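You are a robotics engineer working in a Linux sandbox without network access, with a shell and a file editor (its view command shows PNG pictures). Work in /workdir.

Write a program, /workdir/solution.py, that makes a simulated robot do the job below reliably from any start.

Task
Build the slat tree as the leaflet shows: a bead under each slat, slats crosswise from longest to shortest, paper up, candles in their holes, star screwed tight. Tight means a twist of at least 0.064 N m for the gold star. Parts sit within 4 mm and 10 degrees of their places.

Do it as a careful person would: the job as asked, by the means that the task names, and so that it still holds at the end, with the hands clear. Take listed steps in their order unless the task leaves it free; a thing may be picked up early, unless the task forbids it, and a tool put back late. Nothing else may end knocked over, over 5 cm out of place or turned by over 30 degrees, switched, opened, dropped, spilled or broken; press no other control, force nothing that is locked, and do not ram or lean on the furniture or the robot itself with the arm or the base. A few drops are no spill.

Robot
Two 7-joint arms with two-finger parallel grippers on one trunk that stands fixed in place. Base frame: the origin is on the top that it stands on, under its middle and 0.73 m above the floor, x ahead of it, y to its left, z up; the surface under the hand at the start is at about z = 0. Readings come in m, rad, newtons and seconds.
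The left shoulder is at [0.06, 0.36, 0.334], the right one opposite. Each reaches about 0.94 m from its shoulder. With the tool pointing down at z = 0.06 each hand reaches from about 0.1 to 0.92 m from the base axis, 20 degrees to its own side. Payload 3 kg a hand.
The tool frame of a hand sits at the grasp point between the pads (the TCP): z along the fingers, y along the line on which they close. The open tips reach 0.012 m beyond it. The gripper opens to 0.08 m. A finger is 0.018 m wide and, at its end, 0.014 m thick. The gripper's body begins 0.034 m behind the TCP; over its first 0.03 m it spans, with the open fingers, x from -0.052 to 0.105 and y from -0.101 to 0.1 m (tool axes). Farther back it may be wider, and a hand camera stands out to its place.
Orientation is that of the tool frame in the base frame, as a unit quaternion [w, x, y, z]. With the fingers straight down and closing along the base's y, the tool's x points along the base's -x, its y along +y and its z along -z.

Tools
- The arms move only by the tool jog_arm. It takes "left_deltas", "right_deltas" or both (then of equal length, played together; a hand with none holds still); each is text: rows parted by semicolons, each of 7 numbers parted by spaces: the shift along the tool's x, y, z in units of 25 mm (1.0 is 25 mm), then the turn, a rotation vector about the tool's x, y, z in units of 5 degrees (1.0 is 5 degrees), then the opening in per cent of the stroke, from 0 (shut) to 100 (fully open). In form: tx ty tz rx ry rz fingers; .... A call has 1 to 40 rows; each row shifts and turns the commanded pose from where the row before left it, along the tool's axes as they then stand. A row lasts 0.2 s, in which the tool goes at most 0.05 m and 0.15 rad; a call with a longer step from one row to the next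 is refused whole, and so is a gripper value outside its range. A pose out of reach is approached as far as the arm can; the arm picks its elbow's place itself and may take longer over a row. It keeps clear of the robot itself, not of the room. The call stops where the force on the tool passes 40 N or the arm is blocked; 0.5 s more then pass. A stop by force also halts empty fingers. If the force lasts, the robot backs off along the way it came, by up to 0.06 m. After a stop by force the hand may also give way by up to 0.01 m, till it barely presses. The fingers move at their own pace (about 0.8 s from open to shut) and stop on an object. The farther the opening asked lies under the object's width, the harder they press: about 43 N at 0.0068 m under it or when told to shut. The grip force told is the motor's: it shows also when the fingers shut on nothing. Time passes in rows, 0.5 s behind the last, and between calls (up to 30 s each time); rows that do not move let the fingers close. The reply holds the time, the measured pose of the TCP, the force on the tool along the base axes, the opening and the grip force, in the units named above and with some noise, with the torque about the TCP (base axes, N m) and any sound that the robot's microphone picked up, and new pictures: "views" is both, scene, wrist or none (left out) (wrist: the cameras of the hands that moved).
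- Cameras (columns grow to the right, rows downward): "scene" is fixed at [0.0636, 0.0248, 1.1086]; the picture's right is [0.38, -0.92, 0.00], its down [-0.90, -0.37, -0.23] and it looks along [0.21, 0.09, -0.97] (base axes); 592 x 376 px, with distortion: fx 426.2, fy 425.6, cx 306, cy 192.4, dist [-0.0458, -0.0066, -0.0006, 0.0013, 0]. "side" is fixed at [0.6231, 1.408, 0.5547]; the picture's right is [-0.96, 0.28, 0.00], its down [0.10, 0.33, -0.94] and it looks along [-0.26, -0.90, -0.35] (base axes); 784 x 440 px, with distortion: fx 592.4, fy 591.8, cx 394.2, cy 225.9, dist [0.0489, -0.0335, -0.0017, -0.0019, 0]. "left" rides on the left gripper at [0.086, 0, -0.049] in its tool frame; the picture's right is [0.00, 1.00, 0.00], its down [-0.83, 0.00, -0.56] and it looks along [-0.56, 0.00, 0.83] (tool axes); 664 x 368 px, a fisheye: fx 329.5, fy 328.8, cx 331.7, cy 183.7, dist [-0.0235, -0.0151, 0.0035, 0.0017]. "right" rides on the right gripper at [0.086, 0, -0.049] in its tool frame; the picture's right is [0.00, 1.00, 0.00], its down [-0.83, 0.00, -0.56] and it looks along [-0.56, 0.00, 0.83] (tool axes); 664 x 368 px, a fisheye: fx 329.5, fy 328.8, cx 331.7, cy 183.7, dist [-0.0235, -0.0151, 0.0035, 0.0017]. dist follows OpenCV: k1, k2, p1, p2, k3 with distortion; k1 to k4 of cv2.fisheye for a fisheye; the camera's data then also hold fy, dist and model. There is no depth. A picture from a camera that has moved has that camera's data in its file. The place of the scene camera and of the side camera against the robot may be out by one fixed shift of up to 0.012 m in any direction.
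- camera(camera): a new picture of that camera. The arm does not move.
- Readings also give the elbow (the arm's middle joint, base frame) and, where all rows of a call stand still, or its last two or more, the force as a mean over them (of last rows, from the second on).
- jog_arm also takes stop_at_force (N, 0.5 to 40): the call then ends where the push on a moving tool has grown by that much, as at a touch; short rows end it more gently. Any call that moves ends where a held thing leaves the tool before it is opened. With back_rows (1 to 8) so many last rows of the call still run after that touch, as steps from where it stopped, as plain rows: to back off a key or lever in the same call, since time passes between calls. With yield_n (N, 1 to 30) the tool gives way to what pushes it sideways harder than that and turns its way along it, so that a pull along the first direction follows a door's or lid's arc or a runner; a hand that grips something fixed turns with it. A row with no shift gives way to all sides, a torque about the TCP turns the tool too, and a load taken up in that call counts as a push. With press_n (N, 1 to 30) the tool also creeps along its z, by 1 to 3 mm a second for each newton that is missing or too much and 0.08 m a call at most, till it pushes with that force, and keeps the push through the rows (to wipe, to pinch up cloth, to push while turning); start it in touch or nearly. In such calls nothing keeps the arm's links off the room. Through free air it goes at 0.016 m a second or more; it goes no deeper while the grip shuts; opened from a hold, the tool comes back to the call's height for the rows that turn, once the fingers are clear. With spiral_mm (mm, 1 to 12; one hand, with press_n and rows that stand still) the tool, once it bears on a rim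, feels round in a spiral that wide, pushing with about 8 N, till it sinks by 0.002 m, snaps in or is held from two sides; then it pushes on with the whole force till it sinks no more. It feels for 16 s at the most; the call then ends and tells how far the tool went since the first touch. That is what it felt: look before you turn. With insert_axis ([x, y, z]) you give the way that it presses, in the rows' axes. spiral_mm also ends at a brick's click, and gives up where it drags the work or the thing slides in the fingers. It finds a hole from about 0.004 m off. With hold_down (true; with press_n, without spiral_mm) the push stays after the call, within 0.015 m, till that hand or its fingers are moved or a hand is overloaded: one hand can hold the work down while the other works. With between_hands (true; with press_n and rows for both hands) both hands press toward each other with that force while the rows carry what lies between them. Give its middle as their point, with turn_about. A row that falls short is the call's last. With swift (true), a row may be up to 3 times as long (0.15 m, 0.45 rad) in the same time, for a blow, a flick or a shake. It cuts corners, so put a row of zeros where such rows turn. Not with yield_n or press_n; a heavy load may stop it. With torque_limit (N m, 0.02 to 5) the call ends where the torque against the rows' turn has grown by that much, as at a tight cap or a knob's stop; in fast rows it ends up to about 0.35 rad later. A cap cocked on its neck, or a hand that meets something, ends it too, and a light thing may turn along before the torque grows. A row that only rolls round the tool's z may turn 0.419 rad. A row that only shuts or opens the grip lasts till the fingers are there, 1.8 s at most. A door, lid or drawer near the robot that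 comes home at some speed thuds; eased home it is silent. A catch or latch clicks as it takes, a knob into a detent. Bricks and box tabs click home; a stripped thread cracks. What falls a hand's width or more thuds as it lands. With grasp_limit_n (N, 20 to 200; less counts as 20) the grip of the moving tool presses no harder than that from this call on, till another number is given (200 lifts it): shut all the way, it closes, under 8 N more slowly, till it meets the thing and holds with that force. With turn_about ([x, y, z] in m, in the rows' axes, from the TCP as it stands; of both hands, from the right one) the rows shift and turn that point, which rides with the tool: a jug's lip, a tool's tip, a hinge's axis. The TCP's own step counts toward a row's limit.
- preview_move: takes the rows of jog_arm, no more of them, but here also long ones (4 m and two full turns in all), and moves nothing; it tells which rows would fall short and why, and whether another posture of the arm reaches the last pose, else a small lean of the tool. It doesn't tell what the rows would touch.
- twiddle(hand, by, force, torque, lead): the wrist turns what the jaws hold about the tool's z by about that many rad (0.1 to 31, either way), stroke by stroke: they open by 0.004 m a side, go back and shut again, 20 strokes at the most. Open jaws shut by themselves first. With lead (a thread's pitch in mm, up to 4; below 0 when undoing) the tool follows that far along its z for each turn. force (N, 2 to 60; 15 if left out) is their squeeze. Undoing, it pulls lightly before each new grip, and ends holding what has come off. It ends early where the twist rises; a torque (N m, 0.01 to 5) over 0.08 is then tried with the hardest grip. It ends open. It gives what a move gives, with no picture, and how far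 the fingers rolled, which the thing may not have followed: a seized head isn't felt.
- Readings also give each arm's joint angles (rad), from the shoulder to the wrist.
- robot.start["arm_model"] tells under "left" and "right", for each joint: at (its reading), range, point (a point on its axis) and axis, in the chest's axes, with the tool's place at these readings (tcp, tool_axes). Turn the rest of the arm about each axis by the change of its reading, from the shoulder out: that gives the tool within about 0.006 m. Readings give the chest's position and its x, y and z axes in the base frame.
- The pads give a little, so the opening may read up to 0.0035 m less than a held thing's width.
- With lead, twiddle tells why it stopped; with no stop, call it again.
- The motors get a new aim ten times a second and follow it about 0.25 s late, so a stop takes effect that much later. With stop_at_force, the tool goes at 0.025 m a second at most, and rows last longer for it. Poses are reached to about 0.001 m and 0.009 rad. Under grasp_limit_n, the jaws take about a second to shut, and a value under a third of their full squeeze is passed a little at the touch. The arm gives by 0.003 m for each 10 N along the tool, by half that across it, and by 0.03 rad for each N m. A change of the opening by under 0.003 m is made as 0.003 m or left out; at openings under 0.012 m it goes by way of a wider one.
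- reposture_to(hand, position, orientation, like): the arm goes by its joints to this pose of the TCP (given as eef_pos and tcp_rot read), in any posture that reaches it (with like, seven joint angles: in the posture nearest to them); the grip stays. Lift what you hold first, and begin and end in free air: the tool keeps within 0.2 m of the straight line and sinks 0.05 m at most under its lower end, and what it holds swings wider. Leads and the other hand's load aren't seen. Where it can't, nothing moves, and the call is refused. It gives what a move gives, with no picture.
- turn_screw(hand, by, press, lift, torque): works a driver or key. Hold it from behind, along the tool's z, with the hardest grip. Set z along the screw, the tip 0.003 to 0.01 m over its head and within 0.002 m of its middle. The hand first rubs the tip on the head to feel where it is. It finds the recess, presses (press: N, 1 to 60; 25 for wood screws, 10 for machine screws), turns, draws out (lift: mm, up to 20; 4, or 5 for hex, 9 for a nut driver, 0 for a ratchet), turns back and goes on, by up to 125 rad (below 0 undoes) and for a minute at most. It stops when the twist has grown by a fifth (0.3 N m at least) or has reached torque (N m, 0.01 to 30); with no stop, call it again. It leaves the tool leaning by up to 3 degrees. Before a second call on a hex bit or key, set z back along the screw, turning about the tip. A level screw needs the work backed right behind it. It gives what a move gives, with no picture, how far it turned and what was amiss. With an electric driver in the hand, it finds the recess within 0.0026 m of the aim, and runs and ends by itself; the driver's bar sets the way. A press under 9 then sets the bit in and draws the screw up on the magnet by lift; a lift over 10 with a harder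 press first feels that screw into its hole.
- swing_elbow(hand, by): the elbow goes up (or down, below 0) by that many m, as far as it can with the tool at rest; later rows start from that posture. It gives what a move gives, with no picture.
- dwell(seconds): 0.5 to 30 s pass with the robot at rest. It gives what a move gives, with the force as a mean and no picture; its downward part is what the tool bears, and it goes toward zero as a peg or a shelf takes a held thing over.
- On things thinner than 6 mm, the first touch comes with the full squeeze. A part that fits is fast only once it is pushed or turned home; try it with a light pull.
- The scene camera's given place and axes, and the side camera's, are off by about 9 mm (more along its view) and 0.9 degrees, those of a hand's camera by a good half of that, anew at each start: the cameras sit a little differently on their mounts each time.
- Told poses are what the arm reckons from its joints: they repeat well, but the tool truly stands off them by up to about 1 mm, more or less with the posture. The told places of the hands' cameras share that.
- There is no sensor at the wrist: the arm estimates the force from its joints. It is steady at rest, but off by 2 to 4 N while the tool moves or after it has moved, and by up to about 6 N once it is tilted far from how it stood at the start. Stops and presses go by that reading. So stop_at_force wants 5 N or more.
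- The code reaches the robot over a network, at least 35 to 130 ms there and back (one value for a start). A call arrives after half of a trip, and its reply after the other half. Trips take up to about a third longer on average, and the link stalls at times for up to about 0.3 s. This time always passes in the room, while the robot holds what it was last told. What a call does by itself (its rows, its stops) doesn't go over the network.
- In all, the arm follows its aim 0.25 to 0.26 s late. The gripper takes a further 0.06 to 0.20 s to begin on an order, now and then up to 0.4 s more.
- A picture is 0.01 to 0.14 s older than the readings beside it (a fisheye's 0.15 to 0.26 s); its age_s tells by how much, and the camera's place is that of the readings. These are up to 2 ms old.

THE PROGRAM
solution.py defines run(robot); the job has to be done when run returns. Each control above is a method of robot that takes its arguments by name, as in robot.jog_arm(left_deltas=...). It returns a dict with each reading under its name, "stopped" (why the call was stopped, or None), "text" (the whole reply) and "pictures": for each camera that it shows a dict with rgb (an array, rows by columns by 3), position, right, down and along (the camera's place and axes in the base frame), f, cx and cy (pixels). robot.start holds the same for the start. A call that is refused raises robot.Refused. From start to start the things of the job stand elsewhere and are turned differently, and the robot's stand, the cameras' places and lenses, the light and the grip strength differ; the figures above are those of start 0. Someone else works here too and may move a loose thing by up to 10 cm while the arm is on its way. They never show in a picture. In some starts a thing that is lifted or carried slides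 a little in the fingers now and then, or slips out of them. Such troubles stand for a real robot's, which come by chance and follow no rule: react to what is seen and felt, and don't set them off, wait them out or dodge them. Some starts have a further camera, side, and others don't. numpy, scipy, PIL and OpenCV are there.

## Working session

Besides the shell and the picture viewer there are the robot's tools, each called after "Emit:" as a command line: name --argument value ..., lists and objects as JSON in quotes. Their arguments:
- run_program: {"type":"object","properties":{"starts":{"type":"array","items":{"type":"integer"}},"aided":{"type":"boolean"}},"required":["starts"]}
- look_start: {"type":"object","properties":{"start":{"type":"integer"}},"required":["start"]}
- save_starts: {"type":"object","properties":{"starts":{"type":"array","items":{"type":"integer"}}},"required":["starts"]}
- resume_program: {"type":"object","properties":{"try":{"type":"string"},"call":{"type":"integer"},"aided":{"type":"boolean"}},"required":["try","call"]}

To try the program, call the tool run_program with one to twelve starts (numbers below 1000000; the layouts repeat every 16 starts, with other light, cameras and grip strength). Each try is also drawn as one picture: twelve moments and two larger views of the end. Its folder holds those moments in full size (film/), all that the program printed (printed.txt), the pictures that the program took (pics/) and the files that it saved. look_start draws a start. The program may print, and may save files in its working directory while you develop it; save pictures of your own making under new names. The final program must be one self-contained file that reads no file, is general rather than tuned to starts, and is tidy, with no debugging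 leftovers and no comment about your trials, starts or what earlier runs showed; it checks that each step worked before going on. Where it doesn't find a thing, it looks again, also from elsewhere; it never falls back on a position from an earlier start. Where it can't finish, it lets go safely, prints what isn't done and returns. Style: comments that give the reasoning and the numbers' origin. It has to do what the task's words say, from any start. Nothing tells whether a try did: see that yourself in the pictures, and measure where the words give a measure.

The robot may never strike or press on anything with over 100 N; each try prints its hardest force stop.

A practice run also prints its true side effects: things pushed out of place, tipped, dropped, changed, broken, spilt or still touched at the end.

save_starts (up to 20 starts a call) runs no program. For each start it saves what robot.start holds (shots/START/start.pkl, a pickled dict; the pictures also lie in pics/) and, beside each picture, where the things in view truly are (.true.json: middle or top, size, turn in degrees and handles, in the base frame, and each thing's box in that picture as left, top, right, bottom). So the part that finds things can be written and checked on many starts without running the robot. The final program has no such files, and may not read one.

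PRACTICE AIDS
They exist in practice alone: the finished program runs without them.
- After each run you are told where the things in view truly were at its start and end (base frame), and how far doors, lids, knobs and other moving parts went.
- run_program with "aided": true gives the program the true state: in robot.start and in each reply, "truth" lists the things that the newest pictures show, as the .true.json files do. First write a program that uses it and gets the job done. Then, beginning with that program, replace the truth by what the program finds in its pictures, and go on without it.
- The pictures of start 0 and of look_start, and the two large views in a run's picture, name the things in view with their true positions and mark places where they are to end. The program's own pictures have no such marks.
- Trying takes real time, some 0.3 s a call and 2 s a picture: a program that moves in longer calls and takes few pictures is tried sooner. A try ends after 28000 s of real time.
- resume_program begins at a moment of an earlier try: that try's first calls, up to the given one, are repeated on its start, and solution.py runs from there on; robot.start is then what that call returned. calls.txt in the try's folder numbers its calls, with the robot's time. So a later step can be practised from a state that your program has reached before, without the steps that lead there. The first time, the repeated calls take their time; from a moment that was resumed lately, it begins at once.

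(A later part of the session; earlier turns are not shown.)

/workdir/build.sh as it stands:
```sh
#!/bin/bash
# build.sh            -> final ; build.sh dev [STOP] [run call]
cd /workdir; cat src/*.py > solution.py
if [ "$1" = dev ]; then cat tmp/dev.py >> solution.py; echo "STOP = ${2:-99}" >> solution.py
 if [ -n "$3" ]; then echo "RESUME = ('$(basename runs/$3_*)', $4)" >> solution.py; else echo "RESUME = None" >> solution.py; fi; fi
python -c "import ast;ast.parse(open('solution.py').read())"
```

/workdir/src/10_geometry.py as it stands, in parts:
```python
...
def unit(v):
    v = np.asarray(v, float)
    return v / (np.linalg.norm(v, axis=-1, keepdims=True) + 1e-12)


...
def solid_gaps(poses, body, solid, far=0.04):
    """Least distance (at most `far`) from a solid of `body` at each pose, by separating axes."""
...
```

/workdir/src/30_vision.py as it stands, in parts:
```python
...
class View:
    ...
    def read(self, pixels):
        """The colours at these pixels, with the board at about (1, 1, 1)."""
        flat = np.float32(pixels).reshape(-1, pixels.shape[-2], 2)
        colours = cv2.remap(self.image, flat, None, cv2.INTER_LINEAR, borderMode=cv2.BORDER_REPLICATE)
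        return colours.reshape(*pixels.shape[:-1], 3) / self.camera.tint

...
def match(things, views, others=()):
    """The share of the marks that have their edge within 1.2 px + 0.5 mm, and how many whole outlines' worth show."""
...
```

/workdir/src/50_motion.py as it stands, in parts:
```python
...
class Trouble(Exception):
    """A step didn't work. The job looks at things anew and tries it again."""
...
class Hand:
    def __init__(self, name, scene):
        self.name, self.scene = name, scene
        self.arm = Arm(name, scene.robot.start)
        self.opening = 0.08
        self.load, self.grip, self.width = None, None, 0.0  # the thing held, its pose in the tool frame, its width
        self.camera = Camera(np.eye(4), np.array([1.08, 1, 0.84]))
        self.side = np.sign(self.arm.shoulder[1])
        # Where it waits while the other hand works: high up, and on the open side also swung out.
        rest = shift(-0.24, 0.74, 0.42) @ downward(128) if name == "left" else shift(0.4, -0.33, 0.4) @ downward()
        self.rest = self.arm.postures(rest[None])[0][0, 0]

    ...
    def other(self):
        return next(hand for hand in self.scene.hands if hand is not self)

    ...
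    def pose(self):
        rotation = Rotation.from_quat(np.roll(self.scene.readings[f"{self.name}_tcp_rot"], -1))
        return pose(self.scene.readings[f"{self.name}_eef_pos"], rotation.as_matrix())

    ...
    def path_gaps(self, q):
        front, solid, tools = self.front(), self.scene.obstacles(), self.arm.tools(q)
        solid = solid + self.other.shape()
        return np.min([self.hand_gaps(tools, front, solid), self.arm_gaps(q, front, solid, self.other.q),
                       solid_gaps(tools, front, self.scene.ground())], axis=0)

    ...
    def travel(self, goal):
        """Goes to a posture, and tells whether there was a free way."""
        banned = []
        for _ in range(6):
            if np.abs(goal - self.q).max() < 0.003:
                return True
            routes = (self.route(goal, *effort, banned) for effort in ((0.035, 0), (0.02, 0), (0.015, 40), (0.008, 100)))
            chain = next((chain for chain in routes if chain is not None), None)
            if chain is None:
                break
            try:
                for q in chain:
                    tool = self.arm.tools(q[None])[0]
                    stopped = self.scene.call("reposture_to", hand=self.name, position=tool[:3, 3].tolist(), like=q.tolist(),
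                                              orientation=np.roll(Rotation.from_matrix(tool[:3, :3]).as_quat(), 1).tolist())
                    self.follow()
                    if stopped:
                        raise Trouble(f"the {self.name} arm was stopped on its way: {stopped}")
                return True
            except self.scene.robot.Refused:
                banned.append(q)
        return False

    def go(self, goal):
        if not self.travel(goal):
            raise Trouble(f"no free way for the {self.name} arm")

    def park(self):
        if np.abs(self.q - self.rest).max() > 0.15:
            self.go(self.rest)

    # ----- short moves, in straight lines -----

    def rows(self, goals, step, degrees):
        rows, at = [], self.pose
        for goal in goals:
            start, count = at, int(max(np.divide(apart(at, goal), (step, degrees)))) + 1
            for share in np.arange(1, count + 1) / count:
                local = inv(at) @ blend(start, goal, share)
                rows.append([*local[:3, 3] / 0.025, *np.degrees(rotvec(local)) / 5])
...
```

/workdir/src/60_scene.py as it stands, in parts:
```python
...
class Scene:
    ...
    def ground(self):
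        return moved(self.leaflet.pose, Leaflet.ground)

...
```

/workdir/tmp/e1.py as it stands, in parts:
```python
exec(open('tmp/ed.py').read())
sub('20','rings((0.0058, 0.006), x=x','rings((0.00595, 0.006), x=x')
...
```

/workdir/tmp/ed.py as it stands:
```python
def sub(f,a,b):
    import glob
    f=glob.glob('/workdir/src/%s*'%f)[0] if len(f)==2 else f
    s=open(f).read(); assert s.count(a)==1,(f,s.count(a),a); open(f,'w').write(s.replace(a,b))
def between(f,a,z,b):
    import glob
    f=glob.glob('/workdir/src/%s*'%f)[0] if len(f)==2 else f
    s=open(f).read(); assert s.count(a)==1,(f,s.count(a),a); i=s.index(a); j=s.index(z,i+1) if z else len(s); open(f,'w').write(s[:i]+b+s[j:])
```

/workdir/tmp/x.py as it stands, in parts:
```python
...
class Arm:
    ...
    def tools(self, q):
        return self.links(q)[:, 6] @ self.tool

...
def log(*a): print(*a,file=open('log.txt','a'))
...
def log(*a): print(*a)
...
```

```bash
cd /workdir && cut -c1-200 runs/028_start17/log.txt | grep -n -E "cams|held-rod|TROUBLE|STEP|surveyed|STOP|==|fit .* False" | sed -e 's/  */ /g' | head -130
```

```text
32: fit rack False 
34: fit 230 mm slat False 
36: fit 200 mm slat False 
38: fit 170 mm slat False 
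40: fit 140 mm slat False 
42: fit 110 mm slat False 
44: fit 80 mm slat False 
46: fit bead False 0.12/6.97 0.13/7.04 0.06/7.07 0.08/6.84 0.06/6.27 0.06/6.31 0.06/5.75 0.04/5.24..15 
48: fit bead False 0.12/6.97 0.13/7.04 0.06/7.07 0.08/6.84 0.06/6.27 0.06/6.31 0.06/5.75 0.04/5.24..15 
50: fit bead False 0.12/6.97 0.13/7.04 0.06/7.07 0.08/6.84 0.06/6.27 0.06/6.31 0.06/5.75 0.04/5.24..15 
52: fit bead False 0.12/6.97 0.13/7.04 0.06/7.07 0.08/6.84 0.06/6.27 0.06/6.31 0.06/5.75 0.04/5.24..15 
54: fit bead False 0.12/6.97 0.13/7.04 0.06/7.07 0.08/6.84 0.06/6.27 0.06/6.31 0.06/5.75 0.04/5.24..15 
56: fit bead False 0.12/6.97 0.13/7.04 0.06/7.07 0.08/6.84 0.06/6.27 0.06/6.31 0.06/5.75 0.04/5.24..15 
58: fit star False 
66: cams [ 4.9 0.8 -1.3 5.1 -1.2 0.5] [ 0.4 -1.7 -4.2 -0.1 -3.1 -5.5] [359.2 280.4 8.8]
77: cams [ 4.5 0.9 -1.7 5. -1.2 1. ] [ 0.4 -1.7 -4.2 -0.1 -3.1 -5.5] [359.4 280.4 8.8]
78: cams [ 4.5 0.9 -1.7 5. -1.2 1. ] [ 0.4 -1.7 -4.2 -0.1 -3.1 -5.5] [359.4 280.4 8.8]
89: cams [ 4.5 0.9 -1.7 5. -1.2 1. ] [-0.8 -1.3 -4.8 0.1 -2.9 -4.6] [358.4 280.4 8.8]
111: surveyed 127s missing [] 0 0
112:STEP 0 0 call 63 t=132 real 127 cpu 42
132: tree 1 0.96/1.00 [358.1 280.4 9. ] h0.5 tilt 0.02 held-rod(tool) [-0.4 45.2 -0. ] grip [ 1.6 -0.2 5. ]
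143:STEP 1 0 call 83 t=166 real 157 cpu 44
148: == unblock
164: == lay_aside
185: == lay_aside
186: TROUBLE there is no room to lay the 110 mm slat down
208: tree 8 0.92/5.12 [359.2 280.4 9.1] h0.3 tilt 0.03 held-rod(tool) [231.1 -6.8 107.4] grip [33.3 -0.5 34. ]
226: fit candle False 0.53/1.65 
227: fit candle False 0.74/1.31 0.84/1.75 0.83/1.99 0.83/2.05 0.87/1.46 0.21/1.51 
229: surveyed 71s missing [] 1 0
230:STEP 1 0 call 135 t=265 real 270 cpu 58
231: == lay_aside
259: tree 1 0.92/0.17 [359.5 280.1 8.9] h0.3 tilt 0.04 held-rod(tool) [ 0.2 44. -0.1] grip [ 7.5 -0.3 7. ]
264: tree 2 0.91/1.03 [359.6 280.3 8.7] h0.2 tilt 0.06 held-rod(tool) [ 0.3 44.1 -0.1] grip [ 7.5 -0.3 7. ]
275:STEP 2 0 call 166 t=323 real 336 cpu 64
297: tree 1 0.92/0.59 [358.3 280.5 8.9] h0.2 tilt 0.04 held-rod(tool) [-1.4 45.6 -0.1] grip [ 1.2 -0.3 4.7]
308:STEP 3 0 call 188 t=362 real 376 cpu 67
330: tree 1 0.86/0.30 [359.9 280.4 9. ] h0.3 tilt 0.04 held-rod(tool) [ 1.9 45. 1.1] grip [ 8.1 0.4 14.8]
334: tree 2 0.86/0.74 [359.9 280.4 9. ] h0.4 tilt 0.05 held-rod(tool) [ 1.7 44.8 1. ] grip [ 7.7 0.3 15.3]
345:STEP 4 0 call 213 t=404 real 423 cpu 72
365: tree 1 0.90/0.39 [358.3 280.5 8.9] h0.5 tilt 0.12 held-rod(tool) [-3. 43.3 0.1] grip [ 1.2 -0.5 6.2]
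376:STEP 5 0 call 233 t=441 real 459 cpu 74
398: tree 1 0.83/0.13 [359.4 280.5 9. ] h0.5 tilt 0.03 held-rod(tool) [-0.4 45.9 -0.1] grip [ 8.2 -0.3 6.3]
403: tree 2 0.80/0.56 [359.4 280.5 9.1] h0.4 tilt 0.03 held-rod(tool) [-0.5 45.8 -0.1] grip [ 8.4 -0.3 6.3]
414:STEP 6 0 call 259 t=487 real 512 cpu 79
436: tree 1 0.91/0.24 [358.9 280.4 8.8] h0.4 tilt 0.08 held-rod(tool) [ 3.6 44.1 0. ] grip [ 3.3 -0.3 7.8]
440: tree 2 0.90/0.64 [358.9 280.4 8.9] h0.3 tilt 0.09 held-rod(tool) [ 3.8 44.1 0. ] grip [ 3.8 -0.4 7.5]
451:STEP 7 0 call 285 t=532 real 560 cpu 82
471: tree 1 0.91/0.18 [359.7 280.2 9.2] h0.2 tilt 0.02 held-rod(tool) [ 0.6 44.9 0.2] grip [ 6.8 0.1 11. ]
475: tree 2 0.88/0.48 [359.7 280.2 9.1] h0.2 tilt 0.02 held-rod(tool) [ 0.6 44.8 0.2] grip [ 6.8 0.1 11. ]
486:STEP 8 0 call 309 t=574 real 609 cpu 85
506: tree 1 0.93/0.24 [358.7 280.6 9.1] h0.2 tilt 0.08 held-rod(tool) [-0.7 46.2 0.2] grip [2. 0.7 3.9]
510: tree 2 0.92/0.54 [358.7 280.7 9.2] h0.1 tilt 0.08 held-rod(tool) [-1.3 46.2 0.2] grip [1.4 0.7 4.3]
513: #329 jog_ r t=609 [357.8 279.8 217.2] F [ 1.5 -0.3 1.3] Tz 0.05 gap 28.9 stop_=6 STOP stopped in row 11 (right hand): the force on the tool changed by as much as was asked; the commanded pose now 
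517: TROUBLE the bead met the rod's end
538: tree 8 0.91/1.49 [359.3 280.5 9.4] h0.2 tilt 0.04 held-rod(tool) [194.1 -4.2 89.9] grip [1.4 0.9 4.2]
550: surveyed 64s missing [] 8 0
551:STEP 8 0 call 358 t=660 real 712 cpu 92
557: tree 1 0.88/0.24 [358.4 280. 9.1] h0.2 tilt 0.05 held-rod(tool) [-1.2 43.2 -0.1] grip [ 1.5 -0.4 5.1]
561: tree 2 0.89/0.58 [358.4 279.9 9. ] h0.1 tilt 0.05 held-rod(tool) [-0.3 43. -0.1] grip [ 2.5 -0.6 4.4]
572:STEP 9 0 call 372 t=683 real 740 cpu 93
593: tree 1 0.90/0.18 [358.4 280.3 9. ] h0.2 tilt 0.05 held-rod(tool) [ 0.6 44.5 0.1] grip [ 8.1 -0.6 7. ]
597: tree 2 0.89/0.49 [358.5 280.3 9. ] h0.3 tilt 0.03 held-rod(tool) [ 0.8 44.5 0.1] grip [ 8.1 -0.6 7. ]
608:STEP 10 0 call 397 t=724 real 781 cpu 95
631: tree 1 0.90/0.21 [359.7 280. 9.2] h0.2 tilt 0.06 held-rod(tool) [ 0.1 45. -0. ] grip [2.8 0.6 6.5]
634: #416 jog_ l t=762 [359.2 280.1 219.7] F [-1.1 1.9 1.2] Tz -0.03 gap 29.1 stop_=6 STOP stopped in row 11 (left hand): the force on the tool changed by as much as was asked; the commanded pose now 
638: TROUBLE the bead met the rod's end
657: tree 8 0.90/1.29 [359.4 280.5 9.3] h0.1 tilt 0.03 held-rod(tool) [-728.3 189.5 -0.9] grip [3. 0.5 6.4]
667: surveyed 50s missing [] 10 0
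668:STEP 10 0 call 443 t=809 real 869 cpu 104
677: tree 1 0.90/0.20 [359.6 280.3 8.9] h0.2 tilt 0.05 held-rod(tool) [ 1.8 44.8 -2.7] grip [5. 0.7 4.6]
688:STEP 11 0 call 456 t=832 real 896 cpu 105
690: == unblock
694: TROUBLE the 80 mm slat is out of both hands' reach
723: surveyed 35s missing [] 11 0
724:STEP 11 0 call 482 t=877 real 932 cpu 110
726: == unblock
730: TROUBLE the 80 mm slat is out of both hands' reach
762: surveyed 46s missing [] 11 0
763:STEP 11 0 call 511 t=930 real 979 cpu 115
765: == unblock
769: TROUBLE the 80 mm slat is out of both hands' reach
801: surveyed 48s missing [] 11 0
802:STEP 11 0 call 540 t=983 real 1028 cpu 120
804: == unblock
808: TROUBLE the 80 mm slat is out of both hands' reach
840: surveyed 46s missing [] 11 0
841:STEP 11 0 call 569 t=1036 real 1076 cpu 125
843: == unblock
847: TROUBLE the 80 mm slat is out of both hands' reach
879: surveyed 44s missing [] 11 0
880:STEP 11 0 call 598 t=1090 real 1121 cpu 130
882: == unblock
886: TROUBLE the 80 mm slat is out of both hands' reach
```

```bash
cd /workdir && sed -n '500,517p;552,571p;622,638p;669,694p' runs/028_start17/log.txt | cut -c1-170 | sed -e 's/  */ /g'; python - <<'E'
import re,numpy as np
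for run in ('028_start17','028_start0'):
    L=open(f'runs/{run}/log.txt').read().split('\n'); O=[]
    for a,b in zip(L,L[1:]):
        m=re.match(r'\s+off \[(.*)\] (\S+)',b)
        if m and 'STOP' not in a: O.append([*map(float,m[1].split()),float(m[2]),'stop_' in a])
    O=np.array(O); 
    for k in (0,1): print(run,k,(O[:,4]==k).sum(),O[O[:,4]==k,:4].mean(0).round(2),O[O[:,4]==k,:4].std(0).round(2),np.abs(O[O[:,4]==k,:4]).max(0))
E
```

```text
 #319 repo r t=594 [316. 188.2 309.9] F [ 0.8 -0.8 -0.6] Tz 0.08 gap 28.9 
 #320 repo r t=595 [358.2 277.9 244. ] F [-0.6 -1. -0.1] Tz -0.01 gap 28.9 
 #321 jog_ r t=597 [402.1 266.2 244. ] F [-0.1 1.1 0.8] Tz 0.05 gap 28.9 
 off [ 0.4 -0.3 -0.2] 0.0 roll -147
 #323 camera right
 fit bead True 0.81/0.92 0.81/0.92 0.81/0.92 0.81/0.92 0.81/0.92 0.81/0.92 0.66/0.97 0.81/0.92..15 [403.2 268. 240.2] h75.3 ERR [-0.8 1. 1.2] tilt 1/0
 tree 1 0.93/0.24 [358.7 280.6 9.1] h0.2 tilt 0.08 held-rod(tool) [-0.7 46.2 0.2] grip [2. 0.7 3.9]
 #324 repo l t=601 [249.8 806. 419.9] F [-0.7 1.4 0.1] Tz -0.01 gap 42.6 
 #325 repo l t=604 [281.5 390.1 332.8] F [0.2 2.1 1.3] Tz -0.06 gap 42.6 
 #327 camera left
 tree 2 0.92/0.54 [358.7 280.7 9.2] h0.1 tilt 0.08 held-rod(tool) [-1.3 46.2 0.2] grip [1.4 0.7 4.3]
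 #328 jog_ r t=606 [357.8 279.4 243.5] F [ 1.8 0.3 -1. ] Tz 0.04 gap 28.9 
 off [0.2 0.2 0. ] 0.2 roll -143
 #329 jog_ r t=609 [357.8 279.8 217.2] F [ 1.5 -0.3 1.3] Tz 0.05 gap 28.9 stop_=6 STOP stopped in row 11 (right hand): the force on the tool changed by as much as was 
 off [ 0.2 0.6 23.7] 0.3 roll -143
 #330 jog_ r t=610 [356.9 278.8 244.2] F [ 0.2 0. -0.9] Tz 0.04 gap 28.9 
 off [-0.7 -0.4 0.7] 0.2 roll -143
 TROUBLE the bead met the rod's end
 #359 repo r t=663 [360.2 281.2 242.5] F [ 0.6 -0.5 0.3] Tz 0.05 gap 28.9 
 #360 jog_ r t=665 [321.4 303.8 243.6] F [ 1.5 -0.9 0.4] Tz 0.08 gap 28.9 
 off [0.4 0.5 1.2] 0.2 roll 54
 #362 camera right
 fit bead True 0.85/0.94 0.84/0.93 0.84/0.94 0.85/0.94 0.81/0.98 0.85/0.94 0.83/0.97 0.84/0.96..15 [321.2 302. 238.5] h-119.3 ERR [-0.8 1. 0.5] tilt 0/1
 tree 1 0.88/0.24 [358.4 280. 9.1] h0.2 tilt 0.05 held-rod(tool) [-1.2 43.2 -0.1] grip [ 1.5 -0.4 5.1]
 #363 repo l t=670 [349.2 748.3 419.7] F [-1.4 2.6 1.7] Tz 0.06 gap 42.6 
 #364 repo l t=672 [476.9 213.5 333.1] F [-0.4 1.6 1.2] Tz -0.04 gap 42.6 
 #366 camera left
 tree 2 0.89/0.58 [358.4 279.9 9. ] h0.1 tilt 0.05 held-rod(tool) [-0.3 43. -0.1] grip [ 2.5 -0.6 4.4]
 #367 jog_ r t=675 [359.5 281.8 242.6] F [ 0.5 0. -0.8] Tz -0.02 gap 28.9 
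 off [ 0.4 -0.6 -0.4] 0.5 roll 51
 #368 jog_ r t=679 [359.5 281.9 193.2] F [ 0.4 -0.2 0.1] Tz 0.05 gap 28.9 stop_=6 
 off [ 0.4 -0.5 0.2] 0.1 roll 50
 #369 jog_ r t=680 [358.8 282.3 193.3] F [ 1.1 -0.6 1.2] Tz 0.24 gap 42.9 
 #370 jog_ r t=682 [320.2 304.6 243.1] F [1.8 0.5 0.7] Tz 0.05 gap 42.9 
 off [ 0.1 -0.3 -0. ] 0.4 roll 55
 #372 camera right
 tree 1 0.89/0.24 [358.7 279.8 9.2] h0.0 tilt 0.04 
 fit bead True 0.88/0.41 [358.5 279.8 159.6] h-119.7 ERR [ 0.5 -0.2 -0.4] tilt 0/0
 #408 jog_ l t=747 [ 258.5 -171.8 76.1] F [-0.5 0.4 0.4] Tz 0.03 gap 29.3 
 off [-0.2 0.2 -0.7] 0.5 roll -37
 #409 repo l t=750 [224.4 -77.2 96.1] F [-0.1 0.6 0.7] Tz 0.02 gap 29.3 
 #410 repo l t=753 [465.7 96.1 420.5] F [0.8 1.7 0.4] Tz -0.23 gap 29.3 
 #411 repo l t=755 [359.4 280.3 247.2] F [0.7 0.7 1. ] Tz 0.09 gap 29.3 
 #412 jog_ l t=756 [358.9 235.1 247.7] F [1. 1.6 1.3] Tz -0.15 gap 29.3 
 off [-0.7 -0.2 0.5] 0.1 roll 119
 #414 camera left
 fit bead True 0.85/0.94 0.85/0.94 0.85/0.94 0.52/0.96 0.84/0.94 0.85/0.94 0.55/0.93 0.58/1.00..15 [359.9 234.8 240.8] h-74.4 ERR [-2.1 -0.2 -0.2] tilt 3/2
 tree 1 0.90/0.21 [359.7 280. 9.2] h0.2 tilt 0.06 held-rod(tool) [ 0.1 45. -0. ] grip [2.8 0.6 6.5]
 #415 jog_ l t=759 [359. 279.8 246.7] F [ 0.2 -0.4 1.1] Tz -0.07 gap 29.3 
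 off [ 0.2 -0.2 -0. ] 0.2 roll 121
 #416 jog_ l t=762 [359.2 280.1 219.7] F [-1.1 1.9 1.2] Tz -0.03 gap 29.1 stop_=6 STOP stopped in row 11 (left hand): the force on the tool changed by as much as was 
 off [ 0.4 0.1 23. ] 0.2 roll 122
 #417 jog_ l t=763 [358.9 280.1 246.8] F [ 0.7 0.9 -0.1] Tz -0.17 gap 29.1 
 off [0.1 0.1 0.1] 0.4 roll 121
 TROUBLE the bead met the rod's end
 #444 repo r t=813 [ 499.4 -321.6 419.4] F [-0.4 -0.4 -0.3] Tz 0.09 gap 42.6 
 #445 repo r t=814 [ 399.8 -330.2 399.9] F [0.8 0.2 1. ] Tz -0.01 gap 42.6 
 #446 repo l t=817 [123.1 840.3 419.7] F [-0.7 1.9 0.2] Tz 0.02 gap 29.1 
 #447 repo l t=819 [358.8 279.2 246.8] F [ 1.7 2.3 -0.3] Tz -0.01 gap 29.1 
 #448 jog_ l t=820 [402.4 267.4 244.9] F [-1.2 1.1 1.9] Tz -0.19 gap 29.1 
 off [ 0.2 -0. 0.2] 0.2 roll 69
 #450 camera left
 fit bead True 0.81/0.94 0.80/0.93 0.79/0.94 0.53/1.00 0.79/0.94 0.81/0.94 0.60/0.92 0.81/0.94..15 [403.4 270.6 239.2] h0.0 ERR [0.4 0.6 1.2] tilt 9/9
 tree 1 0.90/0.20 [359.6 280.3 8.9] h0.2 tilt 0.05 held-rod(tool) [ 1.8 44.8 -2.7] grip [5. 0.7 4.6]
 #451 jog_ l t=824 [358. 276.3 244.6] F [0.5 2.2 0. ] Tz -0.11 gap 29.1 
 off [0.2 0.2 0.1] 0.1 roll 65
 #452 jog_ l t=827 [357.8 275.4 194.5] F [0.5 3.2 1.8] Tz 0.07 gap 29.1 stop_=6 
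 off [ 0. -0.7 -0. ] 0.1 roll 67
 #453 jog_ l t=828 [357.9 275.5 194.4] F [-0.5 1.1 1.1] Tz 0.09 gap 43.1 
 #454 jog_ l t=831 [401.1 264.3 244.9] F [-1.5 1.4 0. ] Tz 0.00 gap 43.1 
 off [-0.1 0. 0.5] 0.3 roll 64
 #456 camera left
 tree 1 0.90/0.20 [359.7 280.5 9. ] h0.2 tilt 0.08 
 fit bead True 0.93/0.53 [359.4 279.8 186.6] h0.7 ERR [ 0.4 -0.2 -0.4] tilt 0/0
STEP 11 0 call 456 t=832 real 896 cpu 105
 way 80 mm slat 0.5s None
 == unblock
 way 80 mm slat 0.2s None
 way 80 mm slat 0.2s None
 way 80 mm slat 0.2s None
 TROUBLE the 80 mm slat is out of both hands' reach
028_start17 0 71 [-0.02 -0.04  0.04  0.25] [0.46 0.4  0.42 0.14] [1.1 1.4 1.2 0.6]
028_start17 1 26 [ 0.   -0.07  0.02  0.26] [0.41 0.41 0.68 0.13] [0.9 0.9 1.5 0.6]
028_start0 0 19 [-0.01 -0.02  0.06  0.28] [0.31 0.44 0.41 0.11] [0.6 0.9 0.9 0.6]
028_start0 1 6 [-0.03  0.05  0.05  0.27] [0.39 0.26 0.6  0.05] [0.6 0.4 1.  0.3]
```

```bash
cd /workdir && ls -l --time-style=full-iso runs/028_start*/v0005.pkl runs/028_start*/log.txt | cut -c24-; python - <<'E'
exec(open('tmp/ed.py').read())
sub('50','''        self.side = np.sign(self.arm.shoulder[1])
''','''        self.side = np.sign(self.arm.shoulder[1])
        self.bumps = np.zeros((0, 3))  # where the TCP was heading when the arm met something unknown
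''')
sub('50','''                       solid_gaps(tools, front, self.scene.ground())], axis=0)''','''                       solid_gaps(tools, front, self.scene.ground()),
                       norm(tools[:, None, :3, 3] - self.bumps, axis=-1).min(axis=1, initial=1) - 0.08], axis=0)''')
sub('50','''                    if stopped:
                        raise Trouble(f"the {self.name} arm was stopped''','''                    if stopped:
                        at = self.pose[:3, 3]
                        self.bumps = np.r_[self.bumps, [at + 0.03 * unit(tool[:3, 3] - at)]]
                        raise Trouble(f"the {self.name} arm was stopped''')
between('50','    def go(self, goal):','    # ----- short moves','''    def go(self, goal):
        if not self.travel(goal):
            raise Trouble(f"no free way for the {self.name} arm")

    def park(self):
        """If the other hand bars the way, that one goes first."""
        if np.abs(self.q - self.rest).max() > 0.15 and not self.travel(self.rest):
            self.other.go(self.other.rest)
            self.go(self.rest)

''')
E
rm -f tmp/WATCH; ./build.sh dev 0
```

```text
t  15611 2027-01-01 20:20:41.336737224 +0000 runs/028_start0/log.txt
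t 398009 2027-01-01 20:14:42.224281009 +0000 runs/028_start0/v0005.pkl
t  58424 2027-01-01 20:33:23.834537546 +0000 runs/028_start17/log.txt
t 356460 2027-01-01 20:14:41.581062948 +0000 runs/028_start17/v0005.pkl
t   5383 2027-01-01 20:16:25.283702506 +0000 runs/028_start51/log.txt
t 341598 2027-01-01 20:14:42.394705549 +0000 runs/028_start51/v0005.pkl
```

Emit:
run_program --starts '[51,136,153,170,187,204,221,238,255]' --aided true

```text
start 51: the program ran to its end; ended at 142 s after 60 calls; force stops 0; side effects: none; picture: runs/030_start51/film.png
truly, at the start (base frame, m): red spacer bead middle [0.194, -0.149, 0.017], turned 105.0 degrees; longest tree slat middle [0.374, 0.25, 0.015], turned -90.0 degrees; red spacer bead middle [0.203, -0.087, 0.017], turned -46.0 degrees; extra long tree slat middle [0.254, 0.196, 0.015], turned 93.0 degrees; red spacer bead middle [0.511, -0.409, 0.017], turned -21.0 degrees; long tree slat middle [0.439, 0.24, 0.015], turned -90.0 degrees; red spacer bead middle [0.424, -0.452, 0.017], turned 129.0 degrees; medium tree slat middle [0.133, 0.181, 0.006], turned 91.0 degrees; red spacer bead middle [0.543, -0.287, 0.017], turned 101.0 degrees; short tree slat middle [0.456, -0.186, 0.015], turned -88.0 degrees; red spacer bead middle [0.245, -0.414, 0.017], turned -178.0 degrees; shortest tree slat middle [0.513, 0.268, 0.015], turned 126.0 degrees; wooden peg candle middle [0.404, -0.18, 0.034], turned -90.0 degrees; wooden peg candle middle [0.404, -0.222, 0.034], turned -90.0 degrees; wooden peg candle middle [0.404, -0.264, 0.034], turned -90.0 degrees; wooden peg candle middle [0.404, -0.306, 0.034], turned -90.0 degrees
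truly, at the end (base frame, m): red spacer bead middle [0.194, -0.149, 0.017], turned 105.0 degrees; longest tree slat middle [0.374, 0.25, 0.015], turned -90.0 degrees; red spacer bead middle [0.203, -0.087, 0.017], turned -46.0 degrees; extra long tree slat middle [0.254, 0.196, 0.015], turned 93.0 degrees; red spacer bead middle [0.511, -0.409, 0.017], turned -21.0 degrees; long tree slat middle [0.439, 0.24, 0.015], turned -90.0 degrees; red spacer bead middle [0.424, -0.452, 0.017], turned 129.0 degrees; medium tree slat middle [0.133, 0.181, 0.006], turned 91.0 degrees; red spacer bead middle [0.543, -0.287, 0.017], turned 101.0 degrees; short tree slat middle [0.456, -0.186, 0.015], turned -88.0 degrees; red spacer bead middle [0.245, -0.414, 0.017], turned -178.0 degrees; shortest tree slat middle [0.513, 0.268, 0.015], turned 126.0 degrees; wooden peg candle middle [0.404, -0.18, 0.034], turned -90.0 degrees; wooden peg candle middle [0.404, -0.222, 0.034], turned -90.0 degrees; wooden peg candle middle [0.404, -0.264, 0.034], turned -90.0 degrees; wooden peg candle middle [0.404, -0.306, 0.034], turned -90.0 degrees

start 136: the program ran to its end; ended at 113 s after 49 calls; force stops 0; side effects: none; picture: runs/030_start136/film.png
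truly, at the start (base frame, m): red spacer bead middle [0.212, 0.229, 0.017], turned -138.0 degrees; longest tree slat middle [0.324, 0.55, 0.015], turned -90.0 degrees; red spacer bead middle [0.214, 0.105, 0.017], turned 51.0 degrees; red spacer bead middle [0.299, 0.147, 0.017], turned 107.0 degrees; long tree slat middle [0.389, 0.54, 0.015], turned -90.0 degrees; red spacer bead middle [0.222, -0.102, 0.017], turned -6.0 degrees; medium tree slat middle [0.259, 0.52, 0.015], turned -90.0 degrees; red spacer bead middle [0.285, -0.167, 0.013], turned -42.0 degrees; short tree slat middle [0.468, 0.026, 0.015], turned 17.0 degrees; red spacer bead middle [0.224, 0.162, 0.017], turned 91.0 degrees; shortest tree slat middle [0.511, 0.568, 0.015], turned 33.0 degrees; wooden peg candle middle [0.354, 0.12, 0.034], turned -90.0 degrees; wooden peg candle middle [0.354, 0.078, 0.034], turned -90.0 degrees; wooden peg candle middle [0.354, 0.036, 0.034], turned -90.0 degrees; wooden peg candle middle [0.354, -0.006, 0.034], turned -90.0 degrees; wooden peg candle middle [0.354, -0.048, 0.034], turned -90.0 degrees
truly, at the end (base frame, m): red spacer bead middle [0.212, 0.229, 0.017], turned -138.0 degrees; longest tree slat middle [0.324, 0.55, 0.015], turned -90.0 degrees; red spacer bead middle [0.214, 0.105, 0.017], turned 51.0 degrees; extra long tree slat middle [0.137, 0.578, 0.015], turned 76.0 degrees; red spacer bead middle [0.299, 0.147, 0.017], turned 107.0 degrees; long tree slat middle [0.389, 0.54, 0.015], turned -90.0 degrees; red spacer bead middle [0.222, -0.102, 0.017], turned -6.0 degrees; medium tree slat middle [0.259, 0.52, 0.015], turned -90.0 degrees; red spacer bead middle [0.285, -0.167, 0.013], turned -42.0 degrees; short tree slat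 middle [0.468, 0.026, 0.015], turned 17.0 degrees; red spacer bead middle [0.224, 0.162, 0.017], turned 91.0 degrees; shortest tree slat middle [0.511, 0.568, 0.015], turned 33.0 degrees; wooden peg candle middle [0.354, 0.12, 0.034], turned -90.0 degrees; wooden peg candle middle [0.354, 0.078, 0.034], turned -90.0 degrees; wooden peg candle middle [0.354, 0.036, 0.034], turned -90.0 degrees; wooden peg candle middle [0.354, -0.006, 0.034], turned -90.0 degrees

start 153: the program ran to its end; ended at 126 s after 59 calls; force stops 0; side effects: none; picture: runs/030_start153/film.png
truly, at the start (base frame, m): red spacer bead middle [0.176, 0.236, 0.013], turned 130.0 degrees; longest tree slat middle [0.374, 0.55, 0.015], turned -90.0 degrees; red spacer bead middle [0.426, -0.141, 0.017], turned -120.0 degrees; extra long tree slat middle [0.239, 0.577, 0.015], turned 84.0 degrees; red spacer bead middle [0.174, 0.153, 0.012], turned -84.0 degrees; long tree slat middle [0.143, 0.524, 0.006], turned -84.0 degrees; red spacer bead middle [0.352, 0.115, 0.017], turned -94.0 degrees; medium tree slat middle [0.324, 0.648, 0.015], turned -92.0 degrees; red spacer bead middle [0.24, 0.181, 0.017], turned 171.0 degrees; short tree slat middle [0.327, -0.17, 0.013], turned -15.0 degrees; red spacer bead middle [0.2, 0.069, 0.017], turned 145.0 degrees; shortest tree slat middle [0.504, 0.5, 0.015], turned -90.0 degrees; wooden peg candle middle [0.404, 0.12, 0.034], turned -90.0 degrees; wooden peg candle middle [0.404, 0.078, 0.034], turned -90.0 degrees; wooden peg candle middle [0.404, 0.036, 0.034], turned -90.0 degrees; wooden peg candle middle [0.404, -0.006, 0.034], turned -90.0 degrees
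truly, at the end (base frame, m): red spacer bead middle [0.176, 0.236, 0.013], turned 130.0 degrees; longest tree slat middle [0.374, 0.55, 0.015], turned -90.0 degrees; red spacer bead middle [0.426, -0.141, 0.017], turned -120.0 degrees; extra long tree slat middle [0.239, 0.577, 0.015], turned 84.0 degrees; red spacer bead middle [0.174, 0.153, 0.012], turned -84.0 degrees; long tree slat middle [0.143, 0.524, 0.006], turned -84.0 degrees; red spacer bead middle [0.352, 0.115, 0.017], turned -94.0 degrees; medium tree slat middle [0.324, 0.648, 0.015], turned -92.0 degrees; red spacer bead middle [0.24, 0.181, 0.017], turned 171.0 degrees; short tree slat middle [0.327, -0.17, 0.013], turned -15.0 degrees; red spacer bead middle [0.2, 0.069, 0.017], turned 145.0 degrees; shortest tree slat middle [0.504, 0.5, 0.015], turned -90.0 degrees; wooden peg candle middle [0.404, 0.12, 0.034], turned -90.0 degrees; wooden peg candle middle [0.404, 0.078, 0.034], turned -90.0 degrees; wooden peg candle middle [0.404, 0.036, 0.034], turned -90.0 degrees; wooden peg candle middle [0.404, -0.006, 0.034], turned -90.0 degrees

start 170: the program ran to its end; ended at 137 s after 61 calls; force stops 0; side effects: none; picture: runs/030_start170/film.png
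truly, at the start (base frame, m): red spacer bead middle [0.337, -0.197, 0.017], turned -171.0 degrees; longest tree slat middle [0.324, 0.5, 0.015], turned -90.0 degrees; red spacer bead middle [0.392, 0.03, 0.017], turned -94.0 degrees; extra long tree slat middle [0.133, 0.534, 0.015], turned -111.0 degrees; red spacer bead middle [0.127, -0.132, 0.013], turned 110.0 degrees; long tree slat middle [0.419, 0.496, 0.015], turned 89.0 degrees; red spacer bead middle [0.232, -0.078, 0.017], turned 51.0 degrees; medium tree slat middle [0.259, 0.47, 0.015], turned -90.0 degrees; red spacer bead middle [0.483, -0.061, 0.017], turned -54.0 degrees; short tree slat middle [0.435, -0.141, 0.015], turned 35.0 degrees; red spacer bead middle [0.174, -0.205, 0.017], turned 1.0 degrees; shortest tree slat middle [0.519, 0.5, 0.015], turned -118.0 degrees; wooden peg candle middle [0.354, 0.07, 0.034], turned -90.0 degrees; wooden peg candle middle [0.354, 0.028, 0.034], turned -90.0 degrees; wooden peg candle middle [0.354, -0.014, 0.034], turned -90.0 degrees; wooden peg candle middle [0.354, -0.056, 0.034], turned -90.0 degrees
truly, at the end (base frame, m): red spacer bead middle [0.337, -0.197, 0.017], turned -171.0 degrees; longest tree slat middle [0.324, 0.5, 0.015], turned -90.0 degrees; red spacer bead middle [0.392, 0.03, 0.017], turned -94.0 degrees; extra long tree slat middle [0.133, 0.534, 0.015], turned -111.0 degrees; red spacer bead middle [0.127, -0.132, 0.013], turned 110.0 degrees; long tree slat middle [0.419, 0.496, 0.015], turned 89.0 degrees; red spacer bead middle [0.232, -0.078, 0.017], turned 51.0 degrees; medium tree slat middle [0.259, 0.47, 0.015], turned -90.0 degrees; red spacer bead middle [0.483, -0.061, 0.017], turned -54.0 degrees; short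 tree slat middle [0.435, -0.141, 0.015], turned 35.0 degrees; red spacer bead middle [0.174, -0.205, 0.017], turned 1.0 degrees; shortest tree slat middle [0.519, 0.5, 0.015], turned -118.0 degrees; wooden peg candle middle [0.354, 0.07, 0.034], turned -90.0 degrees; wooden peg candle middle [0.354, 0.028, 0.034], turned -90.0 degrees; wooden peg candle middle [0.354, -0.014, 0.034], turned -90.0 degrees; wooden peg candle middle [0.354, -0.056, 0.034], turned -90.0 degrees

start 187: the program ran to its end; ended at 129 s after 60 calls; force stops 0; side effects: none; picture: runs/030_start187/film.png
truly, at the start (base frame, m): red spacer bead middle [0.376, -0.131, 0.017], turned 155.0 degrees; longest tree slat middle [0.157, 0.512, 0.012], turned -72.0 degrees; red spacer bead middle [0.322, 0.132, 0.017], turned 9.0 degrees; extra long tree slat middle [0.244, 0.545, 0.015], turned -90.0 degrees; red spacer bead middle [0.358, 0.038, 0.017], turned 107.0 degrees; long tree slat middle [0.439, 0.54, 0.015], turned -90.0 degrees; red spacer bead middle [0.223, -0.085, 0.017], turned -27.0 degrees; medium tree slat middle [0.309, 0.52, 0.015], turned -90.0 degrees; red spacer bead middle [0.494, 0.135, 0.017], turned 43.0 degrees; short tree slat middle [0.479, -0.058, 0.015], turned 42.0 degrees; red spacer bead middle [0.317, -0.098, 0.017], turned -18.0 degrees; shortest tree slat middle [0.58, 0.561, 0.015], turned -52.0 degrees; wooden peg candle middle [0.404, 0.12, 0.034], turned -90.0 degrees; wooden peg candle middle [0.404, 0.078, 0.034], turned -90.0 degrees; wooden peg candle middle [0.404, 0.036, 0.034], turned -90.0 degrees; wooden peg candle middle [0.404, -0.006, 0.034], turned -90.0 degrees
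truly, at the end (base frame, m): red spacer bead middle [0.376, -0.131, 0.017], turned 155.0 degrees; longest tree slat middle [0.157, 0.512, 0.012], turned -72.0 degrees; red spacer bead middle [0.322, 0.132, 0.017], turned 9.0 degrees; extra long tree slat middle [0.244, 0.545, 0.015], turned -90.0 degrees; red spacer bead middle [0.358, 0.038, 0.017], turned 107.0 degrees; long tree slat middle [0.439, 0.54, 0.015], turned -90.0 degrees; red spacer bead middle [0.223, -0.085, 0.017], turned -27.0 degrees; medium tree slat middle [0.309, 0.52, 0.015], turned -90.0 degrees; red spacer bead middle [0.494, 0.135, 0.017], turned 43.0 degrees; short tree slat middle [0.479, -0.058, 0.015], turned 42.0 degrees; red spacer bead middle [0.317, -0.098, 0.017], turned -18.0 degrees; shortest tree slat middle [0.58, 0.561, 0.015], turned -52.0 degrees; wooden peg candle middle [0.404, 0.12, 0.034], turned -90.0 degrees; wooden peg candle middle [0.404, 0.078, 0.034], turned -90.0 degrees; wooden peg candle middle [0.404, 0.036, 0.034], turned -90.0 degrees; wooden peg candle middle [0.404, -0.006, 0.034], turned -90.0 degrees

start 204: the program ran to its end; ended at 137 s after 60 calls; force stops 0; side effects: none; picture: runs/030_start204/film.png
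truly, at the start (base frame, m): red spacer bead middle [0.405, 0.082, 0.017], turned -78.0 degrees; longest tree slat middle [0.374, 0.45, 0.015], turned -90.0 degrees; red spacer bead middle [0.177, -0.022, 0.013], turned 56.0 degrees; extra long tree slat middle [0.244, 0.445, 0.015], turned -90.0 degrees; red spacer bead middle [0.399, -0.253, 0.017], turned -79.0 degrees; long tree slat middle [0.451, 0.425, 0.015], turned 88.0 degrees; red spacer bead middle [0.277, 0.048, 0.017], turned 173.0 degrees; medium tree slat middle [0.186, 0.412, 0.015], turned -81.0 degrees; red spacer bead middle [0.185, -0.164, 0.017], turned -95.0 degrees; short tree slat middle [0.498, -0.153, 0.015], turned 26.0 degrees; red spacer bead middle [0.344, -0.03, 0.017], turned 18.0 degrees; shortest tree slat middle [0.566, 0.476, 0.015], turned 89.0 degrees; wooden peg candle middle [0.404, 0.02, 0.034], turned -90.0 degrees; wooden peg candle middle [0.404, -0.022, 0.034], turned -90.0 degrees; wooden peg candle middle [0.404, -0.064, 0.034], turned -90.0 degrees; wooden peg candle middle [0.404, -0.106, 0.034], turned -90.0 degrees
truly, at the end (base frame, m): red spacer bead middle [0.405, 0.082, 0.017], turned -78.0 degrees; longest tree slat middle [0.374, 0.45, 0.015], turned -90.0 degrees; red spacer bead middle [0.177, -0.022, 0.013], turned 56.0 degrees; extra long tree slat middle [0.244, 0.445, 0.015], turned -90.0 degrees; red spacer bead middle [0.399, -0.253, 0.017], turned -79.0 degrees; long tree slat middle [0.451, 0.425, 0.015], turned 88.0 degrees; red spacer bead middle [0.277, 0.048, 0.017], turned 173.0 degrees; medium tree slat middle [0.186, 0.412, 0.015], turned -81.0 degrees; red spacer bead middle [0.185, -0.164, 0.017], turned -95.0 degrees; short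 tree slat middle [0.498, -0.153, 0.015], turned 26.0 degrees; red spacer bead middle [0.344, -0.03, 0.017], turned 18.0 degrees; shortest tree slat middle [0.566, 0.476, 0.015], turned 89.0 degrees; wooden peg candle middle [0.404, 0.02, 0.034], turned -90.0 degrees; wooden peg candle middle [0.404, -0.022, 0.034], turned -90.0 degrees; wooden peg candle middle [0.404, -0.064, 0.034], turned -90.0 degrees; wooden peg candle middle [0.404, -0.106, 0.034], turned -90.0 degrees

start 221: the program ran to its end; ended at 135 s after 60 calls; force stops 0; side effects: none; picture: runs/030_start221/film.png
truly, at the start (base frame, m): red spacer bead middle [0.289, -0.112, 0.017], turned 75.0 degrees; longest tree slat middle [0.358, 0.428, 0.015], turned 87.0 degrees; red spacer bead middle [0.477, -0.221, 0.017], turned -97.0 degrees; extra long tree slat middle [0.208, 0.534, 0.015], turned -173.0 degrees; red spacer bead middle [0.57, -0.063, 0.017], turned 74.0 degrees; long tree slat middle [0.443, 0.429, 0.015], turned -79.0 degrees; red spacer bead middle [0.378, -0.244, 0.017], turned -21.0 degrees; medium tree slat middle [0.203, 0.389, 0.015], turned -64.0 degrees; red spacer bead middle [0.425, 0.079, 0.017], turned 149.0 degrees; short tree slat middle [0.484, -0.06, 0.015], turned -90.0 degrees; red spacer bead middle [0.529, -0.162, 0.017], turned 42.0 degrees; shortest tree slat middle [0.533, 0.433, 0.015], turned -165.0 degrees; wooden peg candle middle [0.404, 0.02, 0.034], turned -90.0 degrees; wooden peg candle middle [0.404, -0.022, 0.034], turned -90.0 degrees; wooden peg candle middle [0.404, -0.064, 0.034], turned -90.0 degrees; wooden peg candle middle [0.404, -0.106, 0.034], turned -90.0 degrees
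truly, at the end (base frame, m): red spacer bead middle [0.289, -0.112, 0.017], turned 75.0 degrees; longest tree slat middle [0.358, 0.428, 0.015], turned 87.0 degrees; red spacer bead middle [0.477, -0.221, 0.017], turned -97.0 degrees; extra long tree slat middle [0.208, 0.534, 0.015], turned -173.0 degrees; red spacer bead middle [0.57, -0.063, 0.017], turned 74.0 degrees; long tree slat middle [0.443, 0.429, 0.015], turned -79.0 degrees; red spacer bead middle [0.378, -0.244, 0.017], turned -21.0 degrees; medium tree slat middle [0.203, 0.389, 0.015], turned -64.0 degrees; red spacer bead middle [0.425, 0.079, 0.017], turned 149.0 degrees; short tree slat middle [0.484, -0.06, 0.015], turned -90.0 degrees; red spacer bead middle [0.529, -0.162, 0.017], turned 42.0 degrees; shortest tree slat middle [0.533, 0.433, 0.015], turned -165.0 degrees; wooden peg candle middle [0.404, 0.02, 0.034], turned -90.0 degrees; wooden peg candle middle [0.404, -0.022, 0.034], turned -90.0 degrees; wooden peg candle middle [0.404, -0.064, 0.034], turned -90.0 degrees; wooden peg candle middle [0.404, -0.106, 0.034], turned -90.0 degrees

start 238: the program ran to its end; ended at 140 s after 60 calls; force stops 0; side effects: none; picture: runs/030_start238/film.png
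truly, at the start (base frame, m): red spacer bead middle [0.178, 0.025, 0.014], turned -73.0 degrees; longest tree slat middle [0.374, 0.4, 0.015], turned -90.0 degrees; red spacer bead middle [0.229, -0.224, 0.017], turned -112.0 degrees; extra long tree slat middle [0.217, 0.456, 0.015], turned -116.0 degrees; red spacer bead middle [0.492, -0.043, 0.017], turned 179.0 degrees; long tree slat middle [0.432, 0.438, 0.015], turned 101.0 degrees; red spacer bead middle [0.196, -0.068, 0.017], turned -46.0 degrees; medium tree slat middle [0.309, 0.37, 0.015], turned -90.0 degrees; red spacer bead middle [0.299, -0.32, 0.012], turned -14.0 degrees; short tree slat middle [0.454, -0.161, 0.015], turned 79.0 degrees; red spacer bead middle [0.527, -0.173, 0.017], turned -94.0 degrees; shortest tree slat middle [0.523, 0.437, 0.015], turned -25.0 degrees; wooden peg candle middle [0.404, -0.03, 0.034], turned -90.0 degrees; wooden peg candle middle [0.404, -0.072, 0.034], turned -90.0 degrees; wooden peg candle middle [0.404, -0.114, 0.034], turned -90.0 degrees; wooden peg candle middle [0.404, -0.156, 0.034], turned -90.0 degrees
truly, at the end (base frame, m): red spacer bead middle [0.178, 0.025, 0.014], turned -73.0 degrees; longest tree slat middle [0.374, 0.4, 0.015], turned -90.0 degrees; red spacer bead middle [0.229, -0.224, 0.017], turned -112.0 degrees; extra long tree slat middle [0.217, 0.456, 0.015], turned -116.0 degrees; red spacer bead middle [0.492, -0.043, 0.017], turned 179.0 degrees; long tree slat middle [0.432, 0.438, 0.015], turned 101.0 degrees; red spacer bead middle [0.196, -0.068, 0.017], turned -46.0 degrees; medium tree slat middle [0.309, 0.37, 0.015], turned -90.0 degrees; red spacer bead middle [0.299, -0.32, 0.012], turned -14.0 degrees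; short tree slat middle [0.454, -0.161, 0.015], turned 79.0 degrees; red spacer bead middle [0.527, -0.173, 0.017], turned -94.0 degrees; shortest tree slat middle [0.523, 0.437, 0.015], turned -25.0 degrees; wooden peg candle middle [0.404, -0.03, 0.034], turned -90.0 degrees; wooden peg candle middle [0.404, -0.072, 0.034], turned -90.0 degrees; wooden peg candle middle [0.404, -0.114, 0.034], turned -90.0 degrees; wooden peg candle middle [0.404, -0.156, 0.034], turned -90.0 degrees

start 255: the program ran to its end; ended at 138 s after 60 calls; force stops 0; side effects: none; picture: runs/030_start255/film.png
truly, at the start (base frame, m): red spacer bead middle [0.451, -0.018, 0.017], turned -10.0 degrees; longest tree slat middle [0.186, 0.323, 0.015], turned -83.0 degrees; red spacer bead middle [0.302, -0.137, 0.017], turned -13.0 degrees; extra long tree slat middle [0.244, 0.395, 0.015], turned -90.0 degrees; red spacer bead middle [0.493, 0.054, 0.017], turned -125.0 degrees; long tree slat middle [0.447, 0.445, 0.015], turned 91.0 degrees; red spacer bead middle [0.194, 0.082, 0.017], turned -39.0 degrees; medium tree slat middle [0.309, 0.37, 0.015], turned -90.0 degrees; red spacer bead middle [0.36, -0.097, 0.017], turned 150.0 degrees; short tree slat middle [0.56, -0.185, 0.015], turned -38.0 degrees; red spacer bead middle [0.337, 0.038, 0.017], turned 83.0 degrees; shortest tree slat middle [0.52, 0.404, 0.015], turned -134.0 degrees; wooden peg candle middle [0.404, -0.03, 0.034], turned -90.0 degrees; wooden peg candle middle [0.404, -0.072, 0.034], turned -90.0 degrees; wooden peg candle middle [0.404, -0.114, 0.034], turned -90.0 degrees; wooden peg candle middle [0.404, -0.156, 0.034], turned -90.0 degrees
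truly, at the end (base frame, m): red spacer bead middle [0.451, -0.018, 0.017], turned -10.0 degrees; longest tree slat middle [0.186, 0.323, 0.015], turned -83.0 degrees; red spacer bead middle [0.302, -0.137, 0.017], turned -13.0 degrees; extra long tree slat middle [0.244, 0.395, 0.015], turned -90.0 degrees; red spacer bead middle [0.493, 0.054, 0.017], turned -125.0 degrees; long tree slat middle [0.447, 0.445, 0.015], turned 91.0 degrees; red spacer bead middle [0.194, 0.082, 0.017], turned -39.0 degrees; medium tree slat middle [0.309, 0.37, 0.015], turned -90.0 degrees; red spacer bead middle [0.36, -0.097, 0.017], turned 150.0 degrees; short tree slat middle [0.56, -0.185, 0.015], turned -38.0 degrees; red spacer bead middle [0.337, 0.038, 0.017], turned 83.0 degrees; shortest tree slat middle [0.52, 0.404, 0.015], turned -134.0 degrees; wooden peg candle middle [0.404, -0.03, 0.034], turned -90.0 degrees; wooden peg candle middle [0.404, -0.072, 0.034], turned -90.0 degrees; wooden peg candle middle [0.404, -0.114, 0.034], turned -90.0 degrees; wooden peg candle middle [0.404, -0.156, 0.034], turned -90.0 degrees
```

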